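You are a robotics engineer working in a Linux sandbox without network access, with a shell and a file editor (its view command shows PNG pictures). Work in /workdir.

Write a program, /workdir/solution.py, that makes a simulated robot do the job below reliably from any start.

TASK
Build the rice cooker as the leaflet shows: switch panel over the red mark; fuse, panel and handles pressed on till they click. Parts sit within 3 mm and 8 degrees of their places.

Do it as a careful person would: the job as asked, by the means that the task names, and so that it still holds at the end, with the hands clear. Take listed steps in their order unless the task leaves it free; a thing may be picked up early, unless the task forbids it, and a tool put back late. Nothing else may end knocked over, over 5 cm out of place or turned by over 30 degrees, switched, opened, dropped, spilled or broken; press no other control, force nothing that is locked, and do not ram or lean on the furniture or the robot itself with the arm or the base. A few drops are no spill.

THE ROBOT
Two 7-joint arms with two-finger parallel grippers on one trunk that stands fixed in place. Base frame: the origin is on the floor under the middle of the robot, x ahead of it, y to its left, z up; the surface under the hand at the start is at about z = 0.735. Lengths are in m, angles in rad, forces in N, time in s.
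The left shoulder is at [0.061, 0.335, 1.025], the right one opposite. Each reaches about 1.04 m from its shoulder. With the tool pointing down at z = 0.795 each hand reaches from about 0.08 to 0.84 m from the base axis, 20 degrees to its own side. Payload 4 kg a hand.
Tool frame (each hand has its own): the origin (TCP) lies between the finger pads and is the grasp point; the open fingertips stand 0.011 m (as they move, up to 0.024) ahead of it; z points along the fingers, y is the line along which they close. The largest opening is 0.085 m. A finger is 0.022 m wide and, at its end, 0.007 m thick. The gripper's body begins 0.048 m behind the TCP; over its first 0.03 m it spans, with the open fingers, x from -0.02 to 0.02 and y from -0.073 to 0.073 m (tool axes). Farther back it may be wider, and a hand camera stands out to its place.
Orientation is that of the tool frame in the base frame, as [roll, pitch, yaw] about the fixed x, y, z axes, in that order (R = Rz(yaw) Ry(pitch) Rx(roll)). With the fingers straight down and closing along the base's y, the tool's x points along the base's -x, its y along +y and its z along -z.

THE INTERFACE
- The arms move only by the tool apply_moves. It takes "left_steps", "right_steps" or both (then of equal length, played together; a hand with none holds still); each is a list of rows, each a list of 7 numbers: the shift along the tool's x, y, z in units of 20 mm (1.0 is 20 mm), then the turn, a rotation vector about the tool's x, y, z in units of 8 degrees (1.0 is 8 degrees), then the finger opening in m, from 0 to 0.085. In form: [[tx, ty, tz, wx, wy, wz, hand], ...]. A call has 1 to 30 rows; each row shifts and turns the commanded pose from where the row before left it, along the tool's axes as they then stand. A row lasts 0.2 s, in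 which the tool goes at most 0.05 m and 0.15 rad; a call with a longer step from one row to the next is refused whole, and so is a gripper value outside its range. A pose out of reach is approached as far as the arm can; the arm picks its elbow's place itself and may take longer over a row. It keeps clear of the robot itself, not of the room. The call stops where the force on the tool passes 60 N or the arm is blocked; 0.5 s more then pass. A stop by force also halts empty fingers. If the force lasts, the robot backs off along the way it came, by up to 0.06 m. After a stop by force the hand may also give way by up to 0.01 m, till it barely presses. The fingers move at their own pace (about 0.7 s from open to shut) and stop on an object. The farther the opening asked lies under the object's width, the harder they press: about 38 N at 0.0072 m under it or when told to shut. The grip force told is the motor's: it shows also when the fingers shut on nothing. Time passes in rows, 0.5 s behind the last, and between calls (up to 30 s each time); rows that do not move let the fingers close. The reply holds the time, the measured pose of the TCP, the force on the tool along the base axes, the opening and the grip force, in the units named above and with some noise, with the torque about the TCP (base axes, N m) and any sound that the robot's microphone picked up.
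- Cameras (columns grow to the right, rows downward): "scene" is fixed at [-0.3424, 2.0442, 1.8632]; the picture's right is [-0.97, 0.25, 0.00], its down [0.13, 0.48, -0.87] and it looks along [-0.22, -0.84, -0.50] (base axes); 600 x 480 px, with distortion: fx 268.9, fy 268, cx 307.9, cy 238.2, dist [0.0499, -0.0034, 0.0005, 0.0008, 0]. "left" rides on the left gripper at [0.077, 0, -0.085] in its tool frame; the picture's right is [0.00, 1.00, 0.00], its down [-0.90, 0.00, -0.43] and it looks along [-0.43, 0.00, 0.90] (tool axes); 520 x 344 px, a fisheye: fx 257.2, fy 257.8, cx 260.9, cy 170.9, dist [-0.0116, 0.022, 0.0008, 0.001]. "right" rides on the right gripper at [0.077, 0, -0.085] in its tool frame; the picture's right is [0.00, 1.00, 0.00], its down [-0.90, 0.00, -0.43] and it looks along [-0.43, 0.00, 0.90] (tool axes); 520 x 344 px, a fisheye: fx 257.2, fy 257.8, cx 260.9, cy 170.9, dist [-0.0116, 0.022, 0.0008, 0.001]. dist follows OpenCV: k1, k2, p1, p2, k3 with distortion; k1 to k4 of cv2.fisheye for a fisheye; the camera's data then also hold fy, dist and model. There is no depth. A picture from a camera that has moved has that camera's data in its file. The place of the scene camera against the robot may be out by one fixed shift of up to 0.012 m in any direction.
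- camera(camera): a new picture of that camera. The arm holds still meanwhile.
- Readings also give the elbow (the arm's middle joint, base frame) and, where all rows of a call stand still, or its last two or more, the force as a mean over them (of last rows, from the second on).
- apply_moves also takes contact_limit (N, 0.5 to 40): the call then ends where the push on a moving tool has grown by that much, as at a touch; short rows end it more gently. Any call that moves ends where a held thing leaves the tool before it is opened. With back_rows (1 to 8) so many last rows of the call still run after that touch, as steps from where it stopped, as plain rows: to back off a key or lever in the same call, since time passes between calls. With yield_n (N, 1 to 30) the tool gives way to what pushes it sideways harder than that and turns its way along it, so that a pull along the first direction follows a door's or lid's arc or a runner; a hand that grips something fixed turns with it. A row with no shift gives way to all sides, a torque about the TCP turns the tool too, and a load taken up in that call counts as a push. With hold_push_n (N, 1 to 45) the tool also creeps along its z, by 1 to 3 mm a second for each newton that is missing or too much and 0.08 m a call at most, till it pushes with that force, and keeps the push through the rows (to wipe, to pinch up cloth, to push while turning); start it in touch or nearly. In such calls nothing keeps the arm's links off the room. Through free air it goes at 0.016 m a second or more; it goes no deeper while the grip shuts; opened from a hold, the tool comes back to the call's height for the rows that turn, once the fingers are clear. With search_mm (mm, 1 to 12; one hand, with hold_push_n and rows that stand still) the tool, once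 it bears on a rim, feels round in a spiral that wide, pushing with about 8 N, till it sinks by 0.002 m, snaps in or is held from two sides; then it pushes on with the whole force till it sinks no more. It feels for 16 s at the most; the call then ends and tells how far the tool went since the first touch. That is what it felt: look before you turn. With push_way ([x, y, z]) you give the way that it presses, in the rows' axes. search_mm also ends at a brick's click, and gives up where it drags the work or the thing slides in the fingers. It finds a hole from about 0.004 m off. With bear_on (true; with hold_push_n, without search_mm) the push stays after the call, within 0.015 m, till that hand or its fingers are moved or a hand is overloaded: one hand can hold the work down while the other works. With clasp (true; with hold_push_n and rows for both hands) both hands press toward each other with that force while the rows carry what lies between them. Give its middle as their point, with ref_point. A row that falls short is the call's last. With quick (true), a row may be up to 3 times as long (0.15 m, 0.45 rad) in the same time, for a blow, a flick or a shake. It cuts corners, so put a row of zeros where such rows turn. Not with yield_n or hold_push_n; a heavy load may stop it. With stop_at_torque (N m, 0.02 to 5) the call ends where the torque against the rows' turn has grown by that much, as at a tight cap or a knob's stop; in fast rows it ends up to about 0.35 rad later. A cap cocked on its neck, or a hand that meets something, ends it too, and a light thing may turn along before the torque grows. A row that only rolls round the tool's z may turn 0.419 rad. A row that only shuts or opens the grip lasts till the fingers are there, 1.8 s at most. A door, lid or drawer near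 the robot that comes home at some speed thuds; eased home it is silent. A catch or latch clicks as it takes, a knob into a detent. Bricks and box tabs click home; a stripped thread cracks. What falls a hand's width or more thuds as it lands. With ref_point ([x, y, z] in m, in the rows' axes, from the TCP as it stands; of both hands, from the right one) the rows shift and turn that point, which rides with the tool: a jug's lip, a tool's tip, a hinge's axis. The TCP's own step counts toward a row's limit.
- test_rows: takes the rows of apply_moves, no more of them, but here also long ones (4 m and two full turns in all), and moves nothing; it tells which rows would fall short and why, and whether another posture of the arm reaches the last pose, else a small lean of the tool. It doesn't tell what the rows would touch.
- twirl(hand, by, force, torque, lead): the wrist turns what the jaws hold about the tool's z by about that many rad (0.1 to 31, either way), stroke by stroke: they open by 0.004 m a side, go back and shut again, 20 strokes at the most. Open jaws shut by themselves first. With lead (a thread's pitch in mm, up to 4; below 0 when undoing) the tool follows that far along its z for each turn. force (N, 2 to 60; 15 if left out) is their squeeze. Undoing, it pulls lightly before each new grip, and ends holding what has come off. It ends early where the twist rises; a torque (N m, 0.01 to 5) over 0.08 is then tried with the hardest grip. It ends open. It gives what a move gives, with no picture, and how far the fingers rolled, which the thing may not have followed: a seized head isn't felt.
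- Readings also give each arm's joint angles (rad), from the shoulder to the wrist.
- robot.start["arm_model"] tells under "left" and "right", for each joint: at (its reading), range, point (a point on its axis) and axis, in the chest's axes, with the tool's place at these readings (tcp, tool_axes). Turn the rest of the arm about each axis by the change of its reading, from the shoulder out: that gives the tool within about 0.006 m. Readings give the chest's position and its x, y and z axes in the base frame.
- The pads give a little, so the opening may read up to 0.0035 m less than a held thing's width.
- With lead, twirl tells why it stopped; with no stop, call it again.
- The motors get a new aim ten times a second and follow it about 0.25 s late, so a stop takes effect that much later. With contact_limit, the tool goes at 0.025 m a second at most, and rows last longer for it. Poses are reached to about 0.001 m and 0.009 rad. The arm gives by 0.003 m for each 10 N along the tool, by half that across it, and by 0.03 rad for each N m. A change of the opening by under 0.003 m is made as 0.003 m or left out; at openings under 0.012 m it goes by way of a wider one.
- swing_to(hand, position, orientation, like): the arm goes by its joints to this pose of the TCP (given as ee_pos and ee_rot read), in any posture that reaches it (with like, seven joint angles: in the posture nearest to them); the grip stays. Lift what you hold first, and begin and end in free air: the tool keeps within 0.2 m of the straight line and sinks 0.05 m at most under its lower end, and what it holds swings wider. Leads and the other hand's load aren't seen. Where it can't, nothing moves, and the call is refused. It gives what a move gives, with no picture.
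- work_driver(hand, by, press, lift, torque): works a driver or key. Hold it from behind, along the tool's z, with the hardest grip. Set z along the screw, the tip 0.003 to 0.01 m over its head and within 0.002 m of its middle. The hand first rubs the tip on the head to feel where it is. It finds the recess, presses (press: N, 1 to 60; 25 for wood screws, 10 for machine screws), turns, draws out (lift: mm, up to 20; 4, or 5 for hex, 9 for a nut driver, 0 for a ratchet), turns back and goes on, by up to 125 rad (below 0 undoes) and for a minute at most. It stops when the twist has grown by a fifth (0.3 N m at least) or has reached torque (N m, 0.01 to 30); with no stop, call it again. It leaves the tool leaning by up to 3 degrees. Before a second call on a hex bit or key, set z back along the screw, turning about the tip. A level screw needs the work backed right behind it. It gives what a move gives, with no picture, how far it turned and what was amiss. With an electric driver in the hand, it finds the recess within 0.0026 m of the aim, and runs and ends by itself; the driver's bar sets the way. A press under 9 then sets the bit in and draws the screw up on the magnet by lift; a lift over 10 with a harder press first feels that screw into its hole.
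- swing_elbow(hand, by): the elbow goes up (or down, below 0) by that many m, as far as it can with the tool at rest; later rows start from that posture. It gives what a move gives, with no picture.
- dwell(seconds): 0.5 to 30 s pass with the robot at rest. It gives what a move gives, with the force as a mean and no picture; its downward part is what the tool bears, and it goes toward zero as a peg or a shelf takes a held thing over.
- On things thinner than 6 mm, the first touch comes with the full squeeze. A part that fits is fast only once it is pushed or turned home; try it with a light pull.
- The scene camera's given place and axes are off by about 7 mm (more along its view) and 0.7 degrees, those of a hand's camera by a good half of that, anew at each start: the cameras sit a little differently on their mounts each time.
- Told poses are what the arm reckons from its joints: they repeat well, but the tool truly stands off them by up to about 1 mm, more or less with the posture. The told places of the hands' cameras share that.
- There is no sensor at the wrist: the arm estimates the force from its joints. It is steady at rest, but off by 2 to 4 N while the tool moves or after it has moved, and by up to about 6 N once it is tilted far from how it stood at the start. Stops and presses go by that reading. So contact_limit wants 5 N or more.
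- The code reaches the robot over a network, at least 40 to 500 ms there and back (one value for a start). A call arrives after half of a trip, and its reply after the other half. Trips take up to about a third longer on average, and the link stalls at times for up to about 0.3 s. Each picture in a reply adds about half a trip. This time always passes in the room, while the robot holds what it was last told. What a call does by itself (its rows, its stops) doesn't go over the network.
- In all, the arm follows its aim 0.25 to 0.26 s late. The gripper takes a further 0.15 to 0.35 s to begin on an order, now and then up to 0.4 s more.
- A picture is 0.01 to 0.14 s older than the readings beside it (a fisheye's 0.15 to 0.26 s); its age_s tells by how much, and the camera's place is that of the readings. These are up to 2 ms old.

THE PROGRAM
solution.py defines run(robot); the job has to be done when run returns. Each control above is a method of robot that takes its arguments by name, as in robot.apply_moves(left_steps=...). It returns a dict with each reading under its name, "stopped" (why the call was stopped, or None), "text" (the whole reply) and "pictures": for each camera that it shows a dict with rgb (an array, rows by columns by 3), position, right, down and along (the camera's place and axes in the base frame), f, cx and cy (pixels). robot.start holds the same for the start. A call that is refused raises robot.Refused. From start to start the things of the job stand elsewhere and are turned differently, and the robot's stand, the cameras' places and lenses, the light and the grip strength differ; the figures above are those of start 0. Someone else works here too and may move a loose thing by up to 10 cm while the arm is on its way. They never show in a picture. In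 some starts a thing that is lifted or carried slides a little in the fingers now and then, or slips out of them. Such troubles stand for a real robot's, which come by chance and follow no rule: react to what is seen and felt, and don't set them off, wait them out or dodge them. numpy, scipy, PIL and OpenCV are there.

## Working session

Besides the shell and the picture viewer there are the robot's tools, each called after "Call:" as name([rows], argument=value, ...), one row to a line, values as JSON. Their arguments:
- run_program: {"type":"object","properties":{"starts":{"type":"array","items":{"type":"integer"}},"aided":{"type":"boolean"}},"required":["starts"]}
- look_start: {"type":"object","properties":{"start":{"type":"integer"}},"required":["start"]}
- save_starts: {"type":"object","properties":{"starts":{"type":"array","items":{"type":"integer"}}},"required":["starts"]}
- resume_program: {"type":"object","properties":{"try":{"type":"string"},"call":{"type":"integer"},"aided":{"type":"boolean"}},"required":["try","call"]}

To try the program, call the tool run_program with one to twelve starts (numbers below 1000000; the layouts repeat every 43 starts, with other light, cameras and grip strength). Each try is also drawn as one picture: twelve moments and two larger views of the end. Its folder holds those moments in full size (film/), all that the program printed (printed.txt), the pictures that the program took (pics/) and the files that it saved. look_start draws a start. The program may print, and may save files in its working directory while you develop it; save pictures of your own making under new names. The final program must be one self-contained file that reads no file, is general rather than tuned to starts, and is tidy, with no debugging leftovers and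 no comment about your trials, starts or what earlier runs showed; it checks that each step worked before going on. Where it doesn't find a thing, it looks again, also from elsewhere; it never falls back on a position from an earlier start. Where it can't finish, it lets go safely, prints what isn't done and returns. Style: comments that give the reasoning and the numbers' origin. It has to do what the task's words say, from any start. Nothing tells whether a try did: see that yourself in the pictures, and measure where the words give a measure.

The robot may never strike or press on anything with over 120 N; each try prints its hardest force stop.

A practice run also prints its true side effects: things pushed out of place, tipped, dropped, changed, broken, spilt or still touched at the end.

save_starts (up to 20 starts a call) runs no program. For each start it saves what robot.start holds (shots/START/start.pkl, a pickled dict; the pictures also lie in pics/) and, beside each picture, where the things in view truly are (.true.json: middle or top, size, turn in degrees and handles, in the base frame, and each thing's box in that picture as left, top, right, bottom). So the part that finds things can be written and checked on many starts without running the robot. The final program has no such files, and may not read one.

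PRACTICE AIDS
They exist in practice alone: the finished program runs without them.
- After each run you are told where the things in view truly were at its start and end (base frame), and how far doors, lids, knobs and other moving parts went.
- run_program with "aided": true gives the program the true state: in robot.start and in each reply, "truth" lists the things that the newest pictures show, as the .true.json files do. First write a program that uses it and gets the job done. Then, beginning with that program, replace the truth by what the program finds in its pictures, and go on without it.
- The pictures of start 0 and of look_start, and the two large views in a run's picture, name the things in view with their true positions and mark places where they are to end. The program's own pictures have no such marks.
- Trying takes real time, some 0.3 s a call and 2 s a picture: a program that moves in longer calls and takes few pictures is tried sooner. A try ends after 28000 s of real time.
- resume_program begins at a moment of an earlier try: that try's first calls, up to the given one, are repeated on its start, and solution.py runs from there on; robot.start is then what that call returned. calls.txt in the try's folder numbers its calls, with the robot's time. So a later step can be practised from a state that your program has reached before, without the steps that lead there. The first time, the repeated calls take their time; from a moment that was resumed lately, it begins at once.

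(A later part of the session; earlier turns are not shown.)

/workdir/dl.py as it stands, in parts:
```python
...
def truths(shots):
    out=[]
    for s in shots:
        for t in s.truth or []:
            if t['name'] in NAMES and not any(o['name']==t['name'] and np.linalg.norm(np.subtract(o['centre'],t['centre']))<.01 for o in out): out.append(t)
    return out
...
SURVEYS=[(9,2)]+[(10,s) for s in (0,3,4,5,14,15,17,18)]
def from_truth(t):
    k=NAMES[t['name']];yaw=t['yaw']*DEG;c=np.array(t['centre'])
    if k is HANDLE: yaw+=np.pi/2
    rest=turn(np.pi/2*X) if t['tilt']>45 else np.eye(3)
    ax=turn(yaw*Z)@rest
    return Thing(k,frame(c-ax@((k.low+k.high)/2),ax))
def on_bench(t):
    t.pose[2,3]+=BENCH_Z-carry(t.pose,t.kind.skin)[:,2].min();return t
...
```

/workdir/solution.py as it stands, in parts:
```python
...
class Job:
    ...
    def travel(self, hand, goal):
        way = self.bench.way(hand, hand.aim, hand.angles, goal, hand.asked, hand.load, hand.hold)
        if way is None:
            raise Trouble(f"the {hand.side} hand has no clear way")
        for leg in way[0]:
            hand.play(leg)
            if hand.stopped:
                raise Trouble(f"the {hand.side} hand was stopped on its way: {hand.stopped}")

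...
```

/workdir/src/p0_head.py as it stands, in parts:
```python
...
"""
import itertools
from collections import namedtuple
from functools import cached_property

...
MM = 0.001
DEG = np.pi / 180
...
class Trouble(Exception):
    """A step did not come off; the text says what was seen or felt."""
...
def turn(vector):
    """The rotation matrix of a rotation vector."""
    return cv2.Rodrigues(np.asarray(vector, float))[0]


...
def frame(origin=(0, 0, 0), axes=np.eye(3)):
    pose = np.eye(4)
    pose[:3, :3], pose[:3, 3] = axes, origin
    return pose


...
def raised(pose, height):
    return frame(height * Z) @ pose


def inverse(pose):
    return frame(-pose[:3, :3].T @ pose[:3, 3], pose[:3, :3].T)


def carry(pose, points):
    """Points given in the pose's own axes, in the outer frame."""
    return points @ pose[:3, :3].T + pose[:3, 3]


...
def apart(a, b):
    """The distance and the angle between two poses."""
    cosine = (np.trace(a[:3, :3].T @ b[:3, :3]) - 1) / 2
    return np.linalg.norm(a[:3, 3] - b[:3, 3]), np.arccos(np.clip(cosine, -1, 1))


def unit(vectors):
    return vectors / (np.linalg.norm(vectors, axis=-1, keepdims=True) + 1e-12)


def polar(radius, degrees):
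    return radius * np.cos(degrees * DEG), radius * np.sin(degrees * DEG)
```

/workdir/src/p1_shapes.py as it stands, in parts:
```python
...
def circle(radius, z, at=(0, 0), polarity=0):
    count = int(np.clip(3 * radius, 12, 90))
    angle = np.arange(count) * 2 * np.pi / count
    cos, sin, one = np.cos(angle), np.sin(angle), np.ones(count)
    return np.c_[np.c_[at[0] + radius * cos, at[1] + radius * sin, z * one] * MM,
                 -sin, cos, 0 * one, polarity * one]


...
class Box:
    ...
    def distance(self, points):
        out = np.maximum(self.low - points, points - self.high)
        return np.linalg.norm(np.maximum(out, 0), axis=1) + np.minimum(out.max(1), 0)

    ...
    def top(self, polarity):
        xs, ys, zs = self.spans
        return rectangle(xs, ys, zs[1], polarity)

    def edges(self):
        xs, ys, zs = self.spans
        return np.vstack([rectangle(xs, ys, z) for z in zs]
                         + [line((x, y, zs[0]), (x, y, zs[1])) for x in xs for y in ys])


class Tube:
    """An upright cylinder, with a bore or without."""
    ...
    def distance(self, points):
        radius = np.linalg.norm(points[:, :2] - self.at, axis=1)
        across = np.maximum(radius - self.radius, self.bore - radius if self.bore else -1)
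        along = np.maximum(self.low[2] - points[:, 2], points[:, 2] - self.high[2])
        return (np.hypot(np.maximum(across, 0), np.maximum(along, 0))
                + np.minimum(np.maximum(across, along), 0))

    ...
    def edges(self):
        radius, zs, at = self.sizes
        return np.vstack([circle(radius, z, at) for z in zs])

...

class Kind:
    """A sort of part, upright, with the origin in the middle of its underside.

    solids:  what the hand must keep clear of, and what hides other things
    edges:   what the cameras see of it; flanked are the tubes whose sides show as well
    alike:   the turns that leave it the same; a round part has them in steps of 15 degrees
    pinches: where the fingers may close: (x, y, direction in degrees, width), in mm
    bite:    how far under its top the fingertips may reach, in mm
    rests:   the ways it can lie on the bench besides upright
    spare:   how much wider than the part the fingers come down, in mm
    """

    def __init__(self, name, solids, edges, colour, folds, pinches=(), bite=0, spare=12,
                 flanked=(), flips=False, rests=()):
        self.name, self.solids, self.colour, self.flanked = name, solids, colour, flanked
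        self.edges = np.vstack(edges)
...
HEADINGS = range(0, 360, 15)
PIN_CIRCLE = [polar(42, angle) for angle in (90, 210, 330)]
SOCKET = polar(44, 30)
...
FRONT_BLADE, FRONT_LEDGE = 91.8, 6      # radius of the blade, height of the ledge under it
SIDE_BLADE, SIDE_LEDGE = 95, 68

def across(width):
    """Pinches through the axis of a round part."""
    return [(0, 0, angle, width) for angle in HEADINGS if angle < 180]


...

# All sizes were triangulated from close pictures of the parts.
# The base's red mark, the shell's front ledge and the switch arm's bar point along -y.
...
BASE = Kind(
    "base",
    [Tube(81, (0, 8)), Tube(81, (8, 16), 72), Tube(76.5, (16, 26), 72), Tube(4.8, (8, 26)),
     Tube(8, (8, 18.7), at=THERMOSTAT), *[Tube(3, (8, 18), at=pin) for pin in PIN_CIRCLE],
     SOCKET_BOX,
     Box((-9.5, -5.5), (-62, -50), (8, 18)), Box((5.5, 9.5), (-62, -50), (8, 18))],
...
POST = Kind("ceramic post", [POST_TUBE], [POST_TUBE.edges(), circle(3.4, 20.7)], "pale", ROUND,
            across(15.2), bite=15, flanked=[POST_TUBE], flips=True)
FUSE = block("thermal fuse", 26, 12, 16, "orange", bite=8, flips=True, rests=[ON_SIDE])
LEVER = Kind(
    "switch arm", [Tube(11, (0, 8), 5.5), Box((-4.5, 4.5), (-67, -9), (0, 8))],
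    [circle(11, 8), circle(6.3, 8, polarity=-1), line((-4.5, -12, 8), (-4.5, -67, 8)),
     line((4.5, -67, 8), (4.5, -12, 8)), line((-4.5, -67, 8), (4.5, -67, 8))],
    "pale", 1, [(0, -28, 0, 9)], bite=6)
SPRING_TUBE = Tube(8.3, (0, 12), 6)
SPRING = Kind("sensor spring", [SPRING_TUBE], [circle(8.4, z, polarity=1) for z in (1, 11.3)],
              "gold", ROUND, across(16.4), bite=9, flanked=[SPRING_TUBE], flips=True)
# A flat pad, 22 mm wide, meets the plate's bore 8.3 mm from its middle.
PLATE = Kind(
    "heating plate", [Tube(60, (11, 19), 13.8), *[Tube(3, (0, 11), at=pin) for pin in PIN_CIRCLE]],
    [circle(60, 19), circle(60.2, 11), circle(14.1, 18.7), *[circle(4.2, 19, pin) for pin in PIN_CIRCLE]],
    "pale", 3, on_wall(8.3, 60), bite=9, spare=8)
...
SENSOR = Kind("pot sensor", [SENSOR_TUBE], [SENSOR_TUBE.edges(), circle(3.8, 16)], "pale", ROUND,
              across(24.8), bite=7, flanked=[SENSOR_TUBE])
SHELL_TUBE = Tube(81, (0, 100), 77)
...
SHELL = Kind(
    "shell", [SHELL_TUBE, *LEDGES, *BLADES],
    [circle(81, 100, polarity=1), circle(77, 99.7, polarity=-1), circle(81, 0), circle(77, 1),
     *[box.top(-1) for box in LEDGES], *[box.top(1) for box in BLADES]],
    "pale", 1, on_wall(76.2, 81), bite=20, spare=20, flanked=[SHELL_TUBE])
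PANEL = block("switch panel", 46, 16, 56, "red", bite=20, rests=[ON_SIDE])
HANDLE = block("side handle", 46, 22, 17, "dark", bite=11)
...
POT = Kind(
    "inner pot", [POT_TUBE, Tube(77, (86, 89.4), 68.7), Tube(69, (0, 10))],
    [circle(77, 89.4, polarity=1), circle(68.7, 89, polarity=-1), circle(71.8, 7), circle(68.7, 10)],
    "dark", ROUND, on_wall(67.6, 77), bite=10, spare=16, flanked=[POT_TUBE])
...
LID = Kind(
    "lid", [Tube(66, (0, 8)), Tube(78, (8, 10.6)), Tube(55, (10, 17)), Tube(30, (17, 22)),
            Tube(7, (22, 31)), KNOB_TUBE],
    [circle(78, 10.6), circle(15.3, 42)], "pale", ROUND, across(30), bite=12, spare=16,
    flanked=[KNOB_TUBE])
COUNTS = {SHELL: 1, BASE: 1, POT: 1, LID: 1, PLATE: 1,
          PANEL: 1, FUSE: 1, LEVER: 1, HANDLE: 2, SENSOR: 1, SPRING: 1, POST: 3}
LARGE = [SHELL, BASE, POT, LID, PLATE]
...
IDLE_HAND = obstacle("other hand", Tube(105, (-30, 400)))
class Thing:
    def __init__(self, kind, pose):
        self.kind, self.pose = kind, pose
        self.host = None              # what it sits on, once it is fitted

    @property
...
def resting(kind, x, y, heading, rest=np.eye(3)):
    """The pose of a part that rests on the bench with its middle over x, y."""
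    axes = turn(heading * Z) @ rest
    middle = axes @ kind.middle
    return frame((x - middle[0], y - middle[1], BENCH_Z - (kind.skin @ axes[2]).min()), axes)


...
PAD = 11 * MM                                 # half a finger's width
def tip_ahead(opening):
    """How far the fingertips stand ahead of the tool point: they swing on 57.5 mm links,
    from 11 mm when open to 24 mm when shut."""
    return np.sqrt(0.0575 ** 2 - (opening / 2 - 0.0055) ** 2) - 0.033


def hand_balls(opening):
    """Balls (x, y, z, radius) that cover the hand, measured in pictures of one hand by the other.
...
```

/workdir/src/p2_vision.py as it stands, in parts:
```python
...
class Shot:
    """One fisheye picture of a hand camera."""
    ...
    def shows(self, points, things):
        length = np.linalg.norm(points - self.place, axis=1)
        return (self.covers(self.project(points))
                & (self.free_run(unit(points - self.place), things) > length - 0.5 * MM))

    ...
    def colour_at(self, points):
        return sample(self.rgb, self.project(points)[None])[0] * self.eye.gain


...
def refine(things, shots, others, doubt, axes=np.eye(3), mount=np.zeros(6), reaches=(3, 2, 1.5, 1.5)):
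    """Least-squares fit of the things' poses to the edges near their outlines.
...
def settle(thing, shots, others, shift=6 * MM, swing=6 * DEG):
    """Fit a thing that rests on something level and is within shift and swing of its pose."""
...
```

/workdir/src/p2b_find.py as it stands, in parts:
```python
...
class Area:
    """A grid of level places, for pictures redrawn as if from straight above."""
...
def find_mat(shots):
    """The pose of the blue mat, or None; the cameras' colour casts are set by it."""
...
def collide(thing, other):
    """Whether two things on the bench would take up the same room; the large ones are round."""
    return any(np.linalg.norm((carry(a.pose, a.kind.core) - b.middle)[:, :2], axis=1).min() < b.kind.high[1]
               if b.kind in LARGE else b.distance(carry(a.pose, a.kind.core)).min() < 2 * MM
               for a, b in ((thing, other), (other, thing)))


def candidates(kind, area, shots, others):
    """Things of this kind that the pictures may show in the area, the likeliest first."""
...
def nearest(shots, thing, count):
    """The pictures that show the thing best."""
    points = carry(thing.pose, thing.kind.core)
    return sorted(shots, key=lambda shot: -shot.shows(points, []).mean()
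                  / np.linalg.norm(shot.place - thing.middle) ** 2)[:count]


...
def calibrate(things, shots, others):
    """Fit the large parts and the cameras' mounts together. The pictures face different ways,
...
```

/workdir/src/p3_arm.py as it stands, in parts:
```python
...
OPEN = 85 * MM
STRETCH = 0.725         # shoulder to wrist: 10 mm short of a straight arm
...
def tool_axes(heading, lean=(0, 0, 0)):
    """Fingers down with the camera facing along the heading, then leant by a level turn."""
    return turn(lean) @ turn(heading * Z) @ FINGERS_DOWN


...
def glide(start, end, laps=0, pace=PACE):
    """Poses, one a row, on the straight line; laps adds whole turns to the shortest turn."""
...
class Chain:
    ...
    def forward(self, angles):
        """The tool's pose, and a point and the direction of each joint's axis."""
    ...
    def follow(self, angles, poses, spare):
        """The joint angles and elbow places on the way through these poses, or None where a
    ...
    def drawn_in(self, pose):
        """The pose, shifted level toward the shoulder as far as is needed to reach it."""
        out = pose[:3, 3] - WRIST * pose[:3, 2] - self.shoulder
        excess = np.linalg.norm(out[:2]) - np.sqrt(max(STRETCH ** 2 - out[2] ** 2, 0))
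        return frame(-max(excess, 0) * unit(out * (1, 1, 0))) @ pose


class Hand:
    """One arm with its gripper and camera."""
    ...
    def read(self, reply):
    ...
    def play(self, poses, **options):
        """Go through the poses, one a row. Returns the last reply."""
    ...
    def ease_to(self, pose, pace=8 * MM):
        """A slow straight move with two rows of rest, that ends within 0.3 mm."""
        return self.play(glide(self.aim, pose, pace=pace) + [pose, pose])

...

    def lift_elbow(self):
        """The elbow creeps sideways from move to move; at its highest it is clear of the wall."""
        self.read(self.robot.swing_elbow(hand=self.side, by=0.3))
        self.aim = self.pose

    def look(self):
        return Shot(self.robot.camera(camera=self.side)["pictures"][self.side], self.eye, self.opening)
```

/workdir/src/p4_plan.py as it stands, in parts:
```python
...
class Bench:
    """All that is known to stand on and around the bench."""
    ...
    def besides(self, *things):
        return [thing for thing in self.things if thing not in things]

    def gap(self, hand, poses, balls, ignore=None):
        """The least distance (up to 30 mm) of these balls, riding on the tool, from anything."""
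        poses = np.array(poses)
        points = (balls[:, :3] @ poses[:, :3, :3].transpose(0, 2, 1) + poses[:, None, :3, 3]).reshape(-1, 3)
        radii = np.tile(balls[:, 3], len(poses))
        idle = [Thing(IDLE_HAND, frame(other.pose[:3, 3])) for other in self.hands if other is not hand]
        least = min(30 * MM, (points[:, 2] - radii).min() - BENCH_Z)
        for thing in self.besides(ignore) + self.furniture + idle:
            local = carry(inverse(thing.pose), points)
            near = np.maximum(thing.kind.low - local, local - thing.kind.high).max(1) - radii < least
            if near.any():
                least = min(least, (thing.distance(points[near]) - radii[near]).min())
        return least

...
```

View /workdir/v/a.png

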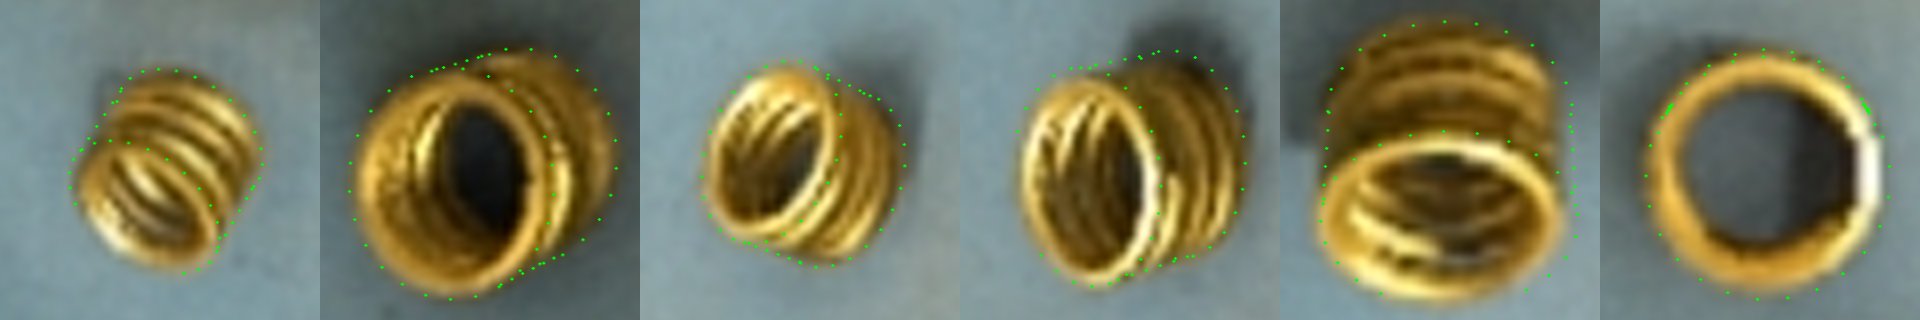

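```bash
cd /workdir && python - <<'EOF'
p='/workdir/src/p1_shapes.py'
s=open(p).read()
s=s.replace('[circle(8.4, z, polarity=1) for z in (1, 11.3)],','[circle(8.05, z, polarity=1) for z in (1, 11.3)],').replace('Tube(8.3, (0, 12), 6)','Tube(8, (0, 12), 6)').replace('across(16.4)','across(16)')
a=s.index('def across(');b=s.index('# All sizes were')
s=s[:a]+'''def pinch(x, y, degrees, width, cost=0):
    return Pinch(np.array([x, y, 0]) * MM, np.array([*polar(1, degrees), 0]), width * MM, cost)


def across(width):
    """Pinches through the axis of a round part."""
    return [pinch(0, 0, angle, width) for angle in HEADINGS if angle < 180]


def on_wall(inner, outer):
    """Pinches with one finger on either side of a ring."""
    return [pinch(*polar((inner + outer) / 2, angle), angle, outer - inner) for angle in HEADINGS]


def block(name, length, width, height, colour, bite, **more):
    """A grip 4 mm off the middle keeps the fingers farther from the shell's wall."""
    box = Box((-length / 2, length / 2), (-width / 2, width / 2), (0, height))
    pinches = [pinch(0, 0, 0, length), pinch(0, 0, 90, width),
               Pinch(np.array([0, 0, height / 2]) * MM, Z, height * MM, 0),
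               *[pinch(0, y, 0, length, 0.3) for y in (-4, 4)]]
    return Kind(name, [box], [box.edges()], colour, 2, pinches, bite, **more)


'''+s[b:]
s=s.replace('''class Kind:''','''Pinch = namedtuple("Pinch", "point direction width cost")


class Kind:''').replace("    pinches: where the fingers may close: (x, y, direction in degrees, width), in mm\n","    pinches: where the fingers may close\n")
s=s.replace('[(0, -28, 0, 9)], bite=6)','[pinch(0, -28, 0, 9), pinch(0, -28, 90, 78, 3)], bite=6)')
s=s.replace('across(24.8), bite=7','across(24.8), bite=5')
s=s.replace('''        self.host = None              # what it sits on, once it is fitted
''','''        self.host = None              # what it sits on, once it is fitted
''')
open(p,'w').write(s)

p='/workdir/src/p0_head.py'
s=open(p).read()
s=s.replace('import itertools\n','import heapq\nimport itertools\n').replace('import cached_property','import cache, cached_property')
open(p,'w').write(s)

p='/workdir/src/p4_plan.py'
s=open(p).read()
s=s.replace('''        idle = [Thing(IDLE_HAND, frame(other.pose[:3, 3])) for other in self.hands if other is not hand]''','''        idle = [Thing(IDLE_HAND, frame(self.home(other)[:3, 3])) for other in self.hands if other is not hand]''')
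s=s.replace('''    def gap(self''','''    def above(self, x, y, heading):
        """A pose of the tool high over the mat; x and y from its middle in mm, heading in degrees."""
        return self.mat @ frame((x * MM, y * MM, 240 * MM), tool_axes(heading * DEG))

    def home(self, hand):
        """Where a hand waits while the other one works."""
        return self.above(-270, 520, -90) if hand.side == "left" else self.above(-290, -245, 90)

    def gap(self''')
s+='''

# ---------------------------------------------------------------- choosing hand and grip

HOVER = 45 * MM         # from this far above its grip the hand looks at a part once more
RELEASE = 6 * MM        # the fingers open by this much to let go
Grip = namedtuple("Grip", "pose width opening cost")      # pose: the tool's, in the part's frame
Move = namedtuple("Move", "hand grip goal")


def up_of(pose):
    """Which of its own axes points up."""
    return tuple(np.round(pose[2, :3]))


@cache
def grips(kind, up, up_after):
    """The grips for lifting a part with one of its axes up and setting it down with the same
    or the next one up. The hand leans only about the line along which the fingers close,
    so the pads stay flat on the part; for a quarter turn it leans about half of it each time."""
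    up, up_after = np.array(up), np.array(up_after)
    tipped = abs(up @ up_after) < 0.5
    if up @ up_after < -0.5:
        return []
    found = []
    for point, direction, width, cost in kind.pinches:
        if abs(direction @ up) > 0.1 or abs(direction @ up_after) > 0.1 or (tipped and cost):
            continue
        for y, lean in itertools.product((direction, -direction),
                                         (35, 40, 45, 50, 55) if tipped else (0, 7, 14, 21, 28, -7, -14, -21, -28)):
            z = -np.cos(lean * DEG) * up - np.sin(lean * DEG) * (up_after if tipped else np.cross(y, up))
            x = np.cross(y, z)

            def tip_height(axis):
                heights = kind.skin @ axis
                lowest = max(heights.max() - (25 * MM if tipped else kind.bite), heights.min() + 1.5 * MM)
                return lowest + PAD * abs(x @ axis)

            if tipped:
                tip = np.linalg.solve([up, up_after, y], [tip_height(up), tip_height(up_after), point @ y])
            else:
                # The pad's middle line crosses the pinch half way down the gripped stretch.
                depth = (kind.skin @ up).max() - tip_height(up)
                if depth < 2.5 * MM:
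                    continue
                tip = point + (tip_height(up) + depth / 2 - point @ up) * up - z * depth / 2 / (z @ up)
            pose = frame(tip - tip_ahead(width) * z, np.array([x, y, z]).T)
            opening = min(width + kind.spare, OPEN)
            balls = hand_balls(opening)
            if (kind.distance(carry(pose, balls[:, :3])) - balls[:, 3]).min() > 1 * MM:
                found.append(Grip(pose, width, opening, cost + (0 if tipped else abs(lean) / 20)))
    return found


class Planner:
    def __init__(self, bench):
        self.bench = bench

    def crowding(self, hand, thing, pose, opening):
        """The cost of bringing the fingers straight down to this pose: nil with 8 mm of room."""
        balls = hand_balls(opening)
        if self.bench.gap(hand, [pose], balls, thing) < 0.5 * MM:
            return np.inf
        gap = self.bench.gap(hand, [raised(pose, h * MM) for h in (6, 14, 24, 34, 45, 60, 80)], balls, thing)
        return np.inf if gap < 1.5 * MM else max(8 * MM - gap, 0) / (3 * MM)

    def feasible(self, thing, move, hover):
        """Whether the joints can go the whole way with room to spare."""
        hand, grip, goal = move
        pick, put = thing.pose @ grip.pose, goal @ grip.pose
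        pose, angles = hand.aim, hand.angles
        for end, height, load in ((pick, HOVER, None), (put, hover, thing)):
            way = self.bench.way(hand, pose, angles, raised(end, height), grip.width if load else grip.opening,
                                 load, inverse(grip.pose), spare=0.2)
            pose = raised(end, height)
            angles = way and self.bench.follow(hand, way[1], glide(pose, end) + glide(end, pose), 0.2)
            if angles is None:
                return False
        return True

    def moves(self, thing, goals, hover=HOVER):
        """The moves that bring the thing to one of the goals in one grip: the best for each goal,
        the cheapest first. Room and joints are checked only for those that come to the top."""
        queue, known, done, order = [], {}, set(), itertools.count()
        for index, goal in enumerate(goals):
            swing = apart(thing.pose, goal)[1]
            for grip, hand in itertools.product(grips(thing.kind, up_of(thing.pose), up_of(goal)), self.bench.hands):
                pick, put = thing.pose @ grip.pose, goal @ grip.pose
                stretch = max(hand.chain.stretch(raised(pick, HOVER)), hand.chain.stretch(raised(put, hover)))
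                if stretch < STRETCH - 4 * MM:
                    cost = (grip.cost + 0.2 * swing + 0.1 * apart(hand.aim, pick)[1]
                            + max(stretch - STRETCH + 40 * MM, 0) / (40 * MM))
                    queue.append((cost, next(order), False, index, Move(hand, grip, goal)))
        heapq.heapify(queue)
        failures = 0
        while queue and failures < 40:
            cost, _, checked, index, move = heapq.heappop(queue)
            if index in done:
                continue
            if not checked:
                for place, opening in ((thing.pose, move.grip.opening), (move.goal, move.grip.width + RELEASE)):
                    pose = place @ move.grip.pose
                    key = move.hand.side, opening, np.round(pose + 1e-6, 4).tobytes()
                    if key not in known:
                        known[key] = self.crowding(move.hand, thing, pose, opening)
                    cost += known[key]
                if cost < np.inf:
                    heapq.heappush(queue, (cost, next(order), True, index, move))
            elif self.feasible(thing, move, hover):
                done.add(index)
                yield move
            else:
                failures += 1

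    def free_spots(self, thing):
        """Places on the bench with room around them, best where both hands reach well."""
        grid = np.array(list(itertools.product(range(-260, 61, 20), range(-240, 301, 20), [10]))) * MM
        places = carry(self.bench.mat, grid)
        room = np.min([np.linalg.norm((places - other.middle)[:, :2], axis=1) - other.kind.high[0]
                       if other.kind in LARGE else other.distance(places)
                       for other in self.bench.besides(thing)], axis=0)
        room -= thing.kind.high[0] if thing.kind in LARGE else thing.kind.reach
        far = np.max([np.linalg.norm(places - hand.chain.shoulder, axis=1) for hand in self.bench.hands], axis=0)
        worth = np.minimum(room, 70 * MM) - 0.15 * far - 0.1 * np.linalg.norm(places - thing.middle, axis=1)
        spots = []
        for index in np.argsort(-worth):
            if room[index] > 12 * MM and all(np.linalg.norm(places[index, :2] - spot) > 70 * MM for spot in spots):
                spots.append(places[index, :2])
        return spots[:8]

    def set_downs(self, thing, rest):
        """Moves that lay the thing on a free spot, resting as given."""
        for spot in self.free_spots(thing):
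            goals = [resting(thing.kind, *spot, heading * DEG, rest) for heading in range(0, 360, 30)]
            yield from itertools.islice(self.moves(thing, goals), 1 if thing.kind.round else 4)

    def next_move(self, thing, seats, hover, depth=2):
        """The first move of the shortest chain of moves that seats the thing, or None."""
        level = [seat for seat in seats if up_of(seat) == up_of(thing.pose)]
        direct = next(self.moves(thing, level, hover), None)
        if direct or depth == 0:
            return direct
        # Stand it up if it lies; else, or if it cannot be stood up from here, shift it as it is.
        rests = [] if level else [turn(np.pi * X * (seat[2, 2] < 0)) for seat in seats[::thing.kind.folds]]
        start = thing.pose
        try:
            for rest in rests + [start[:3, :3]]:
                for move in self.set_downs(thing, rest):
                    thing.pose = move.goal
                    upright = up_of(move.goal) in map(up_of, seats)
                    if self.next_move(thing, seats, hover, 0 if level else depth - 1) or (upright and not level and depth == 0):
                        return move
                    thing.pose = start
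        finally:
            thing.pose = start
        return None
'''
open(p,'w').write(s)
EOF
cat > src/p5_job.py <<'EOF'


# ---------------------------------------------------------------- the job

Step = namedtuple("Step", "kind host seat hover clicks")


def step(kind, host, x=0, y=0, z=0, degrees=0, hover=30, clicks=False):
    """A part's seat in the frame of its host, and from how far above it is lined up (mm)."""
    return Step(kind, host, frame(np.array([x, y, z]) * MM, turn(degrees * DEG * Z)), hover * MM, clicks)


# The order of the leaflet.
STEPS = [
    *[step(POST, BASE, *pin, 8) for pin in PIN_CIRCLE],
    step(FUSE, BASE, *SOCKET, 8, clicks=True),
    step(LEVER, BASE, z=8),
    step(SPRING, BASE, z=16),
    step(PLATE, BASE, z=19),
    step(SENSOR, PLATE, z=9),
    step(SHELL, BASE, z=16, hover=40),
    *[step(HANDLE, SHELL, side * SIDE_BLADE, 0, SIDE_LEDGE, 90, clicks=True) for side in (1, -1)],
    step(PANEL, SHELL, 0, -FRONT_BLADE, FRONT_LEDGE, clicks=True),
    step(POT, SHELL, z=22, hover=95),
    step(LID, POT, z=81),
]

# Where the right hand looks from (x and y from the mat's middle in mm, heading in degrees);
# the left hand does so in mirror image. Every part shows in three or more of the pictures.
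LOOKOUTS = [(-140, -195, 90), (10, 5, 90), (-70, -45, 180), (10, -175, 270)]
TOUCH = 6               # N: the least contact that the arm tells from its own motion


class Job:
    def __init__(self, robot):
        self.robot = robot
        self.left, self.right = self.hands = [Hand(robot, side) for side in ("left", "right")]
        self.shots = [Shot(robot.start["pictures"][hand.side], hand.eye, OPEN) for hand in self.hands]
        self.bench = Bench(find_mat(self.shots), self.hands)
        self.planner = Planner(self.bench)

    # ------------------------------------------------------------ getting about

    def travel(self, hand, goal):
        way = self.bench.way(hand, hand.aim, hand.angles, goal, max(hand.asked, hand.opening), hand.load, hand.hold)
        if way is None:
            raise Trouble(f"the {hand.side} hand has no clear way")
        for leg in way[0]:
            hand.play(leg)
            if hand.stopped:
                raise Trouble(f"the {hand.side} hand was stopped on its way: {hand.stopped}")

    def park(self, hand):
        if apart(hand.aim, self.bench.home(hand))[0] > 10 * MM:
            self.travel(hand, self.bench.home(hand))

    def use(self, hand):
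        """Only one hand is over the work at a time."""
        self.park(self.left if hand is self.right else self.right)

    # ------------------------------------------------------------ looking

    def around(self, thing):
        return self.bench.besides(thing) + self.bench.furniture

    def survey(self):
        for hand, side in ((self.right, 1), (self.left, -1)):
            self.use(hand)
            for x, y, heading in LOOKOUTS:
                self.travel(hand, hand.chain.drawn_in(self.bench.above(x, side * y, side * heading)))
                self.shots.append(hand.look())
        bench, middle = self.bench, self.bench.mat[:2, 3]
        area = Area(middle - 0.38, middle + (0.22, 0.38), 2.5 * MM)
        for kind in LARGE:
            bench.things.append(next(candidates(kind, area, self.shots, self.around(None))))
        calibrate(bench.things, self.shots, bench.furniture)
        area = Area(middle - 0.38, middle + (0.22, 0.38), 1.5 * MM)
        for kind, count in COUNTS.items():
            if kind not in LARGE:
                others = self.around(None)
                found = list(itertools.islice(candidates(kind, area, self.shots, others), count + 2))
                shares = {thing: settle(thing, nearest(self.shots, thing, 5), others, 3 * MM).share for thing in found}
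                for thing in sorted(found, key=shares.get, reverse=True):
                    if count and not any(collide(thing, other) for other in bench.things):
                        bench.things.append(thing)
                        count -= 1
        panel = self.the(PANEL)
        print("slot", slot_evidence(panel, self.shots, self.around(panel)))  #dev
        if slot_evidence(panel, self.shots, self.around(panel)) < 0:
            panel.pose = panel.pose @ frame(2 * PANEL.middle, turn(np.pi * X))
        report(self)  #dev

    def the(self, kind):
        return next(thing for thing in self.bench.things if thing.kind is kind)

    def shift(self, thing, before):
        """What sits on the thing goes along with it."""
        for guest in self.bench.things:
            if guest.host is thing:
                was, guest.pose = guest.pose, thing.pose @ inverse(before) @ guest.pose
                self.shift(guest, was)

    def refit_host(self, host, shot):
        before = host.pose
        fit = refine([host], [shot], self.around(host), np.r_[2 * MM, 2 * MM, 1 * MM, 0, 0, 0 if host.kind.round else 1 * DEG],
                     reaches=(5, 4, 3, 2, 1.5))
        self.shift(host, before)
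        note("host", host, fit, before, shot)  #dev
        return fit

    def refit_load(self, hand, shot):
        thing = hand.load
        before = thing.pose = shot.tool @ hand.hold
        fit = refine([thing], [shot], self.around(thing), np.r_[1.5 * MM, 1 * MM, 1 * MM, 1 * DEG, 2 * DEG, 1 * DEG],
                     shot.tool[:3, :3], reaches=(5, 4, 3, 2, 1.5))
        hand.hold = inverse(shot.tool) @ thing.pose
        note("load", thing, fit, before, shot, shot.tool[:3, :3])  #dev
        return fit

    # ------------------------------------------------------------ taking and giving

    def take(self, thing, hand, grip):
        self.use(hand)
        hand.asked = grip.opening
        self.travel(hand, raised(thing.pose @ grip.pose, HOVER))
        shot, before = hand.look(), thing.pose
        fit = settle(thing, [shot], self.around(thing), 8 * MM, 8 * DEG)
        note("pick", thing, fit, before, shot)  #dev
        pick = thing.pose @ grip.pose
        hand.ease_to(raised(pick, 30 * MM))
        hand.play(glide(hand.aim, pick, pace=5 * MM) + [pick], contact_limit=TOUCH)
        if hand.stopped:
            raise Trouble(f"the fingers met something over the {thing.kind.name}")
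        hand.grip(grip.width - 8 * MM)
        print("  opening", hand.opening, grip.width, SPY.last[hand.side + "_grip_force"])  #dev
        if abs(hand.opening - grip.width) > 4 * MM:
            raise Trouble(f"the fingers did not close on the {thing.kind.name}")
        hand.load, hand.hold = thing, inverse(hand.pose) @ thing.pose
        hand.ease_to(raised(pick, HOVER))
        self.refit_load(hand, hand.look())

    def let_go(self, hand):
        hand.load = None
        hand.grip(hand.opening + RELEASE)
        hand.ease_to(raised(hand.aim, HOVER))

    def lower(self, hand, goal, force=TOUCH, beyond=4 * MM):
        """Go straight down until the load bears. Returns how far it is still above the goal."""
        reply = hand.play(glide(hand.aim, raised(goal @ inverse(hand.hold), -beyond), pace=3 * MM), contact_limit=force)
        print("  lower", force, round((hand.load.middle - carry(goal, hand.load.kind.middle))[2] / MM, 1), hand.force, hand.stopped, [(k, v) for k, v in reply.items() if "sound" in k or "heard" in k])  #dev
        return (hand.load.middle - carry(goal, hand.load.kind.middle))[2]

    def set_down(self, hand, goal):
        thing = hand.load
        self.travel(hand, raised(goal @ inverse(hand.hold), HOVER))
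        self.refit_load(hand, hand.look())
        hand.ease_to(raised(goal @ inverse(hand.hold), 10 * MM))
        self.lower(hand, goal)
        self.let_go(hand)
        thing.pose = goal
        shot = hand.look()
        fit = settle(thing, [shot], self.around(thing))
        note("down", thing, fit, goal, shot)  #dev

    def seat(self, hand, step, host, seat):
        thing = hand.load
        self.travel(hand, raised(host.pose @ seat @ inverse(hand.hold), step.hover))
        hand.play([hand.aim] * 2)
        shot = hand.look()
        self.refit_load(hand, shot)
        self.refit_host(host, shot)
        goal = host.pose @ seat
        hand.ease_to(raised(goal @ inverse(hand.hold), step.hover - 8 * MM))
        left = self.lower(hand, goal)
        if step.clicks:
            hand.look()  #dev
            left = self.lower(hand, goal, 33, 14 * MM)
        hand.look()  #dev
        self.let_go(hand)
        thing.pose, thing.host = goal, host
        shot = hand.look()
        fit = refine([thing], [shot], self.around(thing), np.r_[[2 * MM] * 3, [3 * DEG] * 3], reaches=(5, 4, 3, 2, 1.5))
        note("seat", thing, fit, goal, shot)  #dev

    def mount(self, step):
        host = self.the(step.host)
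        loose = [thing for thing in self.bench.things if thing.kind is step.kind and thing.host is None]
        thing = min(loose, key=lambda thing: np.linalg.norm(thing.middle - carry(host.pose, step.seat[:3, 3])))
        while thing.host is None:
            for hand in self.hands:
                hand.lift_elbow()
            seats = [host.pose @ step.seat @ alike for alike in step.kind.alike]
            t0 = time.time()  #dev
            move = self.planner.next_move(thing, seats, step.hover)
            if move is None:
                raise Trouble(f"no grip brings the {thing.kind.name} to its seat")
            final = any(move.goal is seat for seat in seats)
            tell(thing, move, final, time.time() - t0)  #dev
            seat = inverse(host.pose) @ move.goal
            self.take(thing, move.hand, move.grip)
            if final:
                self.seat(move.hand, step, host, seat)
            else:
                self.set_down(move.hand, move.goal)


def run(robot):
    job = Job(robot)
    job.survey()
    for step in STEPS:
        job.mount(step)
    for hand in job.hands:
        job.park(hand)
EOF
python - <<'EOF'
p='/workdir/src/p3_arm.py'
s=open(p).read()
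a=s.index('    def lift_elbow');b=s.index('    def look')
s=s[:a]+'''    def lift_elbow(self):
        """The elbow creeps sideways from move to move; at its highest it is clear of the wall."""
        elbow, wrist = self.chain.forward(self.angles)[1][[3, 5]] - self.chain.shoulder
        if abs(elbow @ unit(np.cross(wrist, Z))) > 60 * MM:
            self.read(self.robot.swing_elbow(hand=self.side, by=0.2))
            self.aim = self.pose

'''+s[b:]
open(p,'w').write(s)
EOF
cat >> src/p2b_find.py <<'EOF'


def slot_evidence(panel, shots, others):
    """Above 0 if the panel's slot is in the end that its pose takes for the underside, below 0
    if it is in the other one. The slot's middle shows darker than the face on either side."""
    total = 0
    for shot, (z, sign) in itertools.product(shots, ((0, 1), (PANEL.high[2], -1))):
        points = carry(panel.pose, np.array([(x * MM, 0, z) for x in (-6, 0, 6, -18, 18)]))
        toward = shot.place - points[1]
        # How many pixels the slot's 8 mm take up in this picture.
        size = -sign * unit(toward) @ panel.pose[:3, 2] * 8 * MM * shot.focal[0] / np.linalg.norm(toward)
        if size > 2 and shot.shows(points, others).all():
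            red = shot.colour_at(points)[:, 0] + 4
            darker = np.log(red[3:].mean() / red[:3].mean())
            print("   slot", sign, round(size, 1), round(darker, 2))  #dev
            total += sign * (size - 2) * np.clip(darker / 0.15 - 1, -1, 1)
    return total
EOF
cat > tg.py <<'EOF'
from geo import *
cal=pickle.load(open('cal.pkl','rb'))
for run,st in SURVEYS:
    L,shots=load(run,st); mat=find_mat(shots[:2]); bench=Bench(mat,[])
    T=[on_bench(from_truth(t)) for t in truths(shots)]
    for s,e in zip(shots,cal[st][0]): s.eye.error=e
    p=[t for t in T if t.kind is PANEL][0]; oth=[t for t in T if t is not p]+bench.furniture
    settle(p,nearest(shots,p,5),oth,3*MM)
    print(st,slot_evidence(p,shots,oth))
EOF
python tg.py | tr '\n' ';' | sed 's/   slot//g; s/;\([0-9]\)/ => \1/g'
```

```text
2 0; 1 2.5 0.44; 1 2.4 0.21 => 0 0.6893700158491887; -1 3.1 -0.02; -1 7.4 -0.0; -1 7.5 0.01; -1 4.9 0.03; -1 5.9 -0.0 => 3 18.07516754221957; -1 2.0 0.07 => 4 0.017335327594248228; 1 2.6 0.27; 1 3.1 0.41 => 5 1.5761950865537673; 1 2.3 0.15; -1 2.2 0.05; 1 3.2 0.16; 1 3.0 0.29; 1 2.1 -0.05 => 14 0.893804560616551; 1 2.5 0.16; 1 3.0 0.21; 1 2.6 0.05; 1 2.1 0.01 => 15 -0.07273097514454477; -1 2.0 -0.07; -1 3.2 -0.03; -1 2.3 0.02 => 17 1.4657272139623736 => 18 0;
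```

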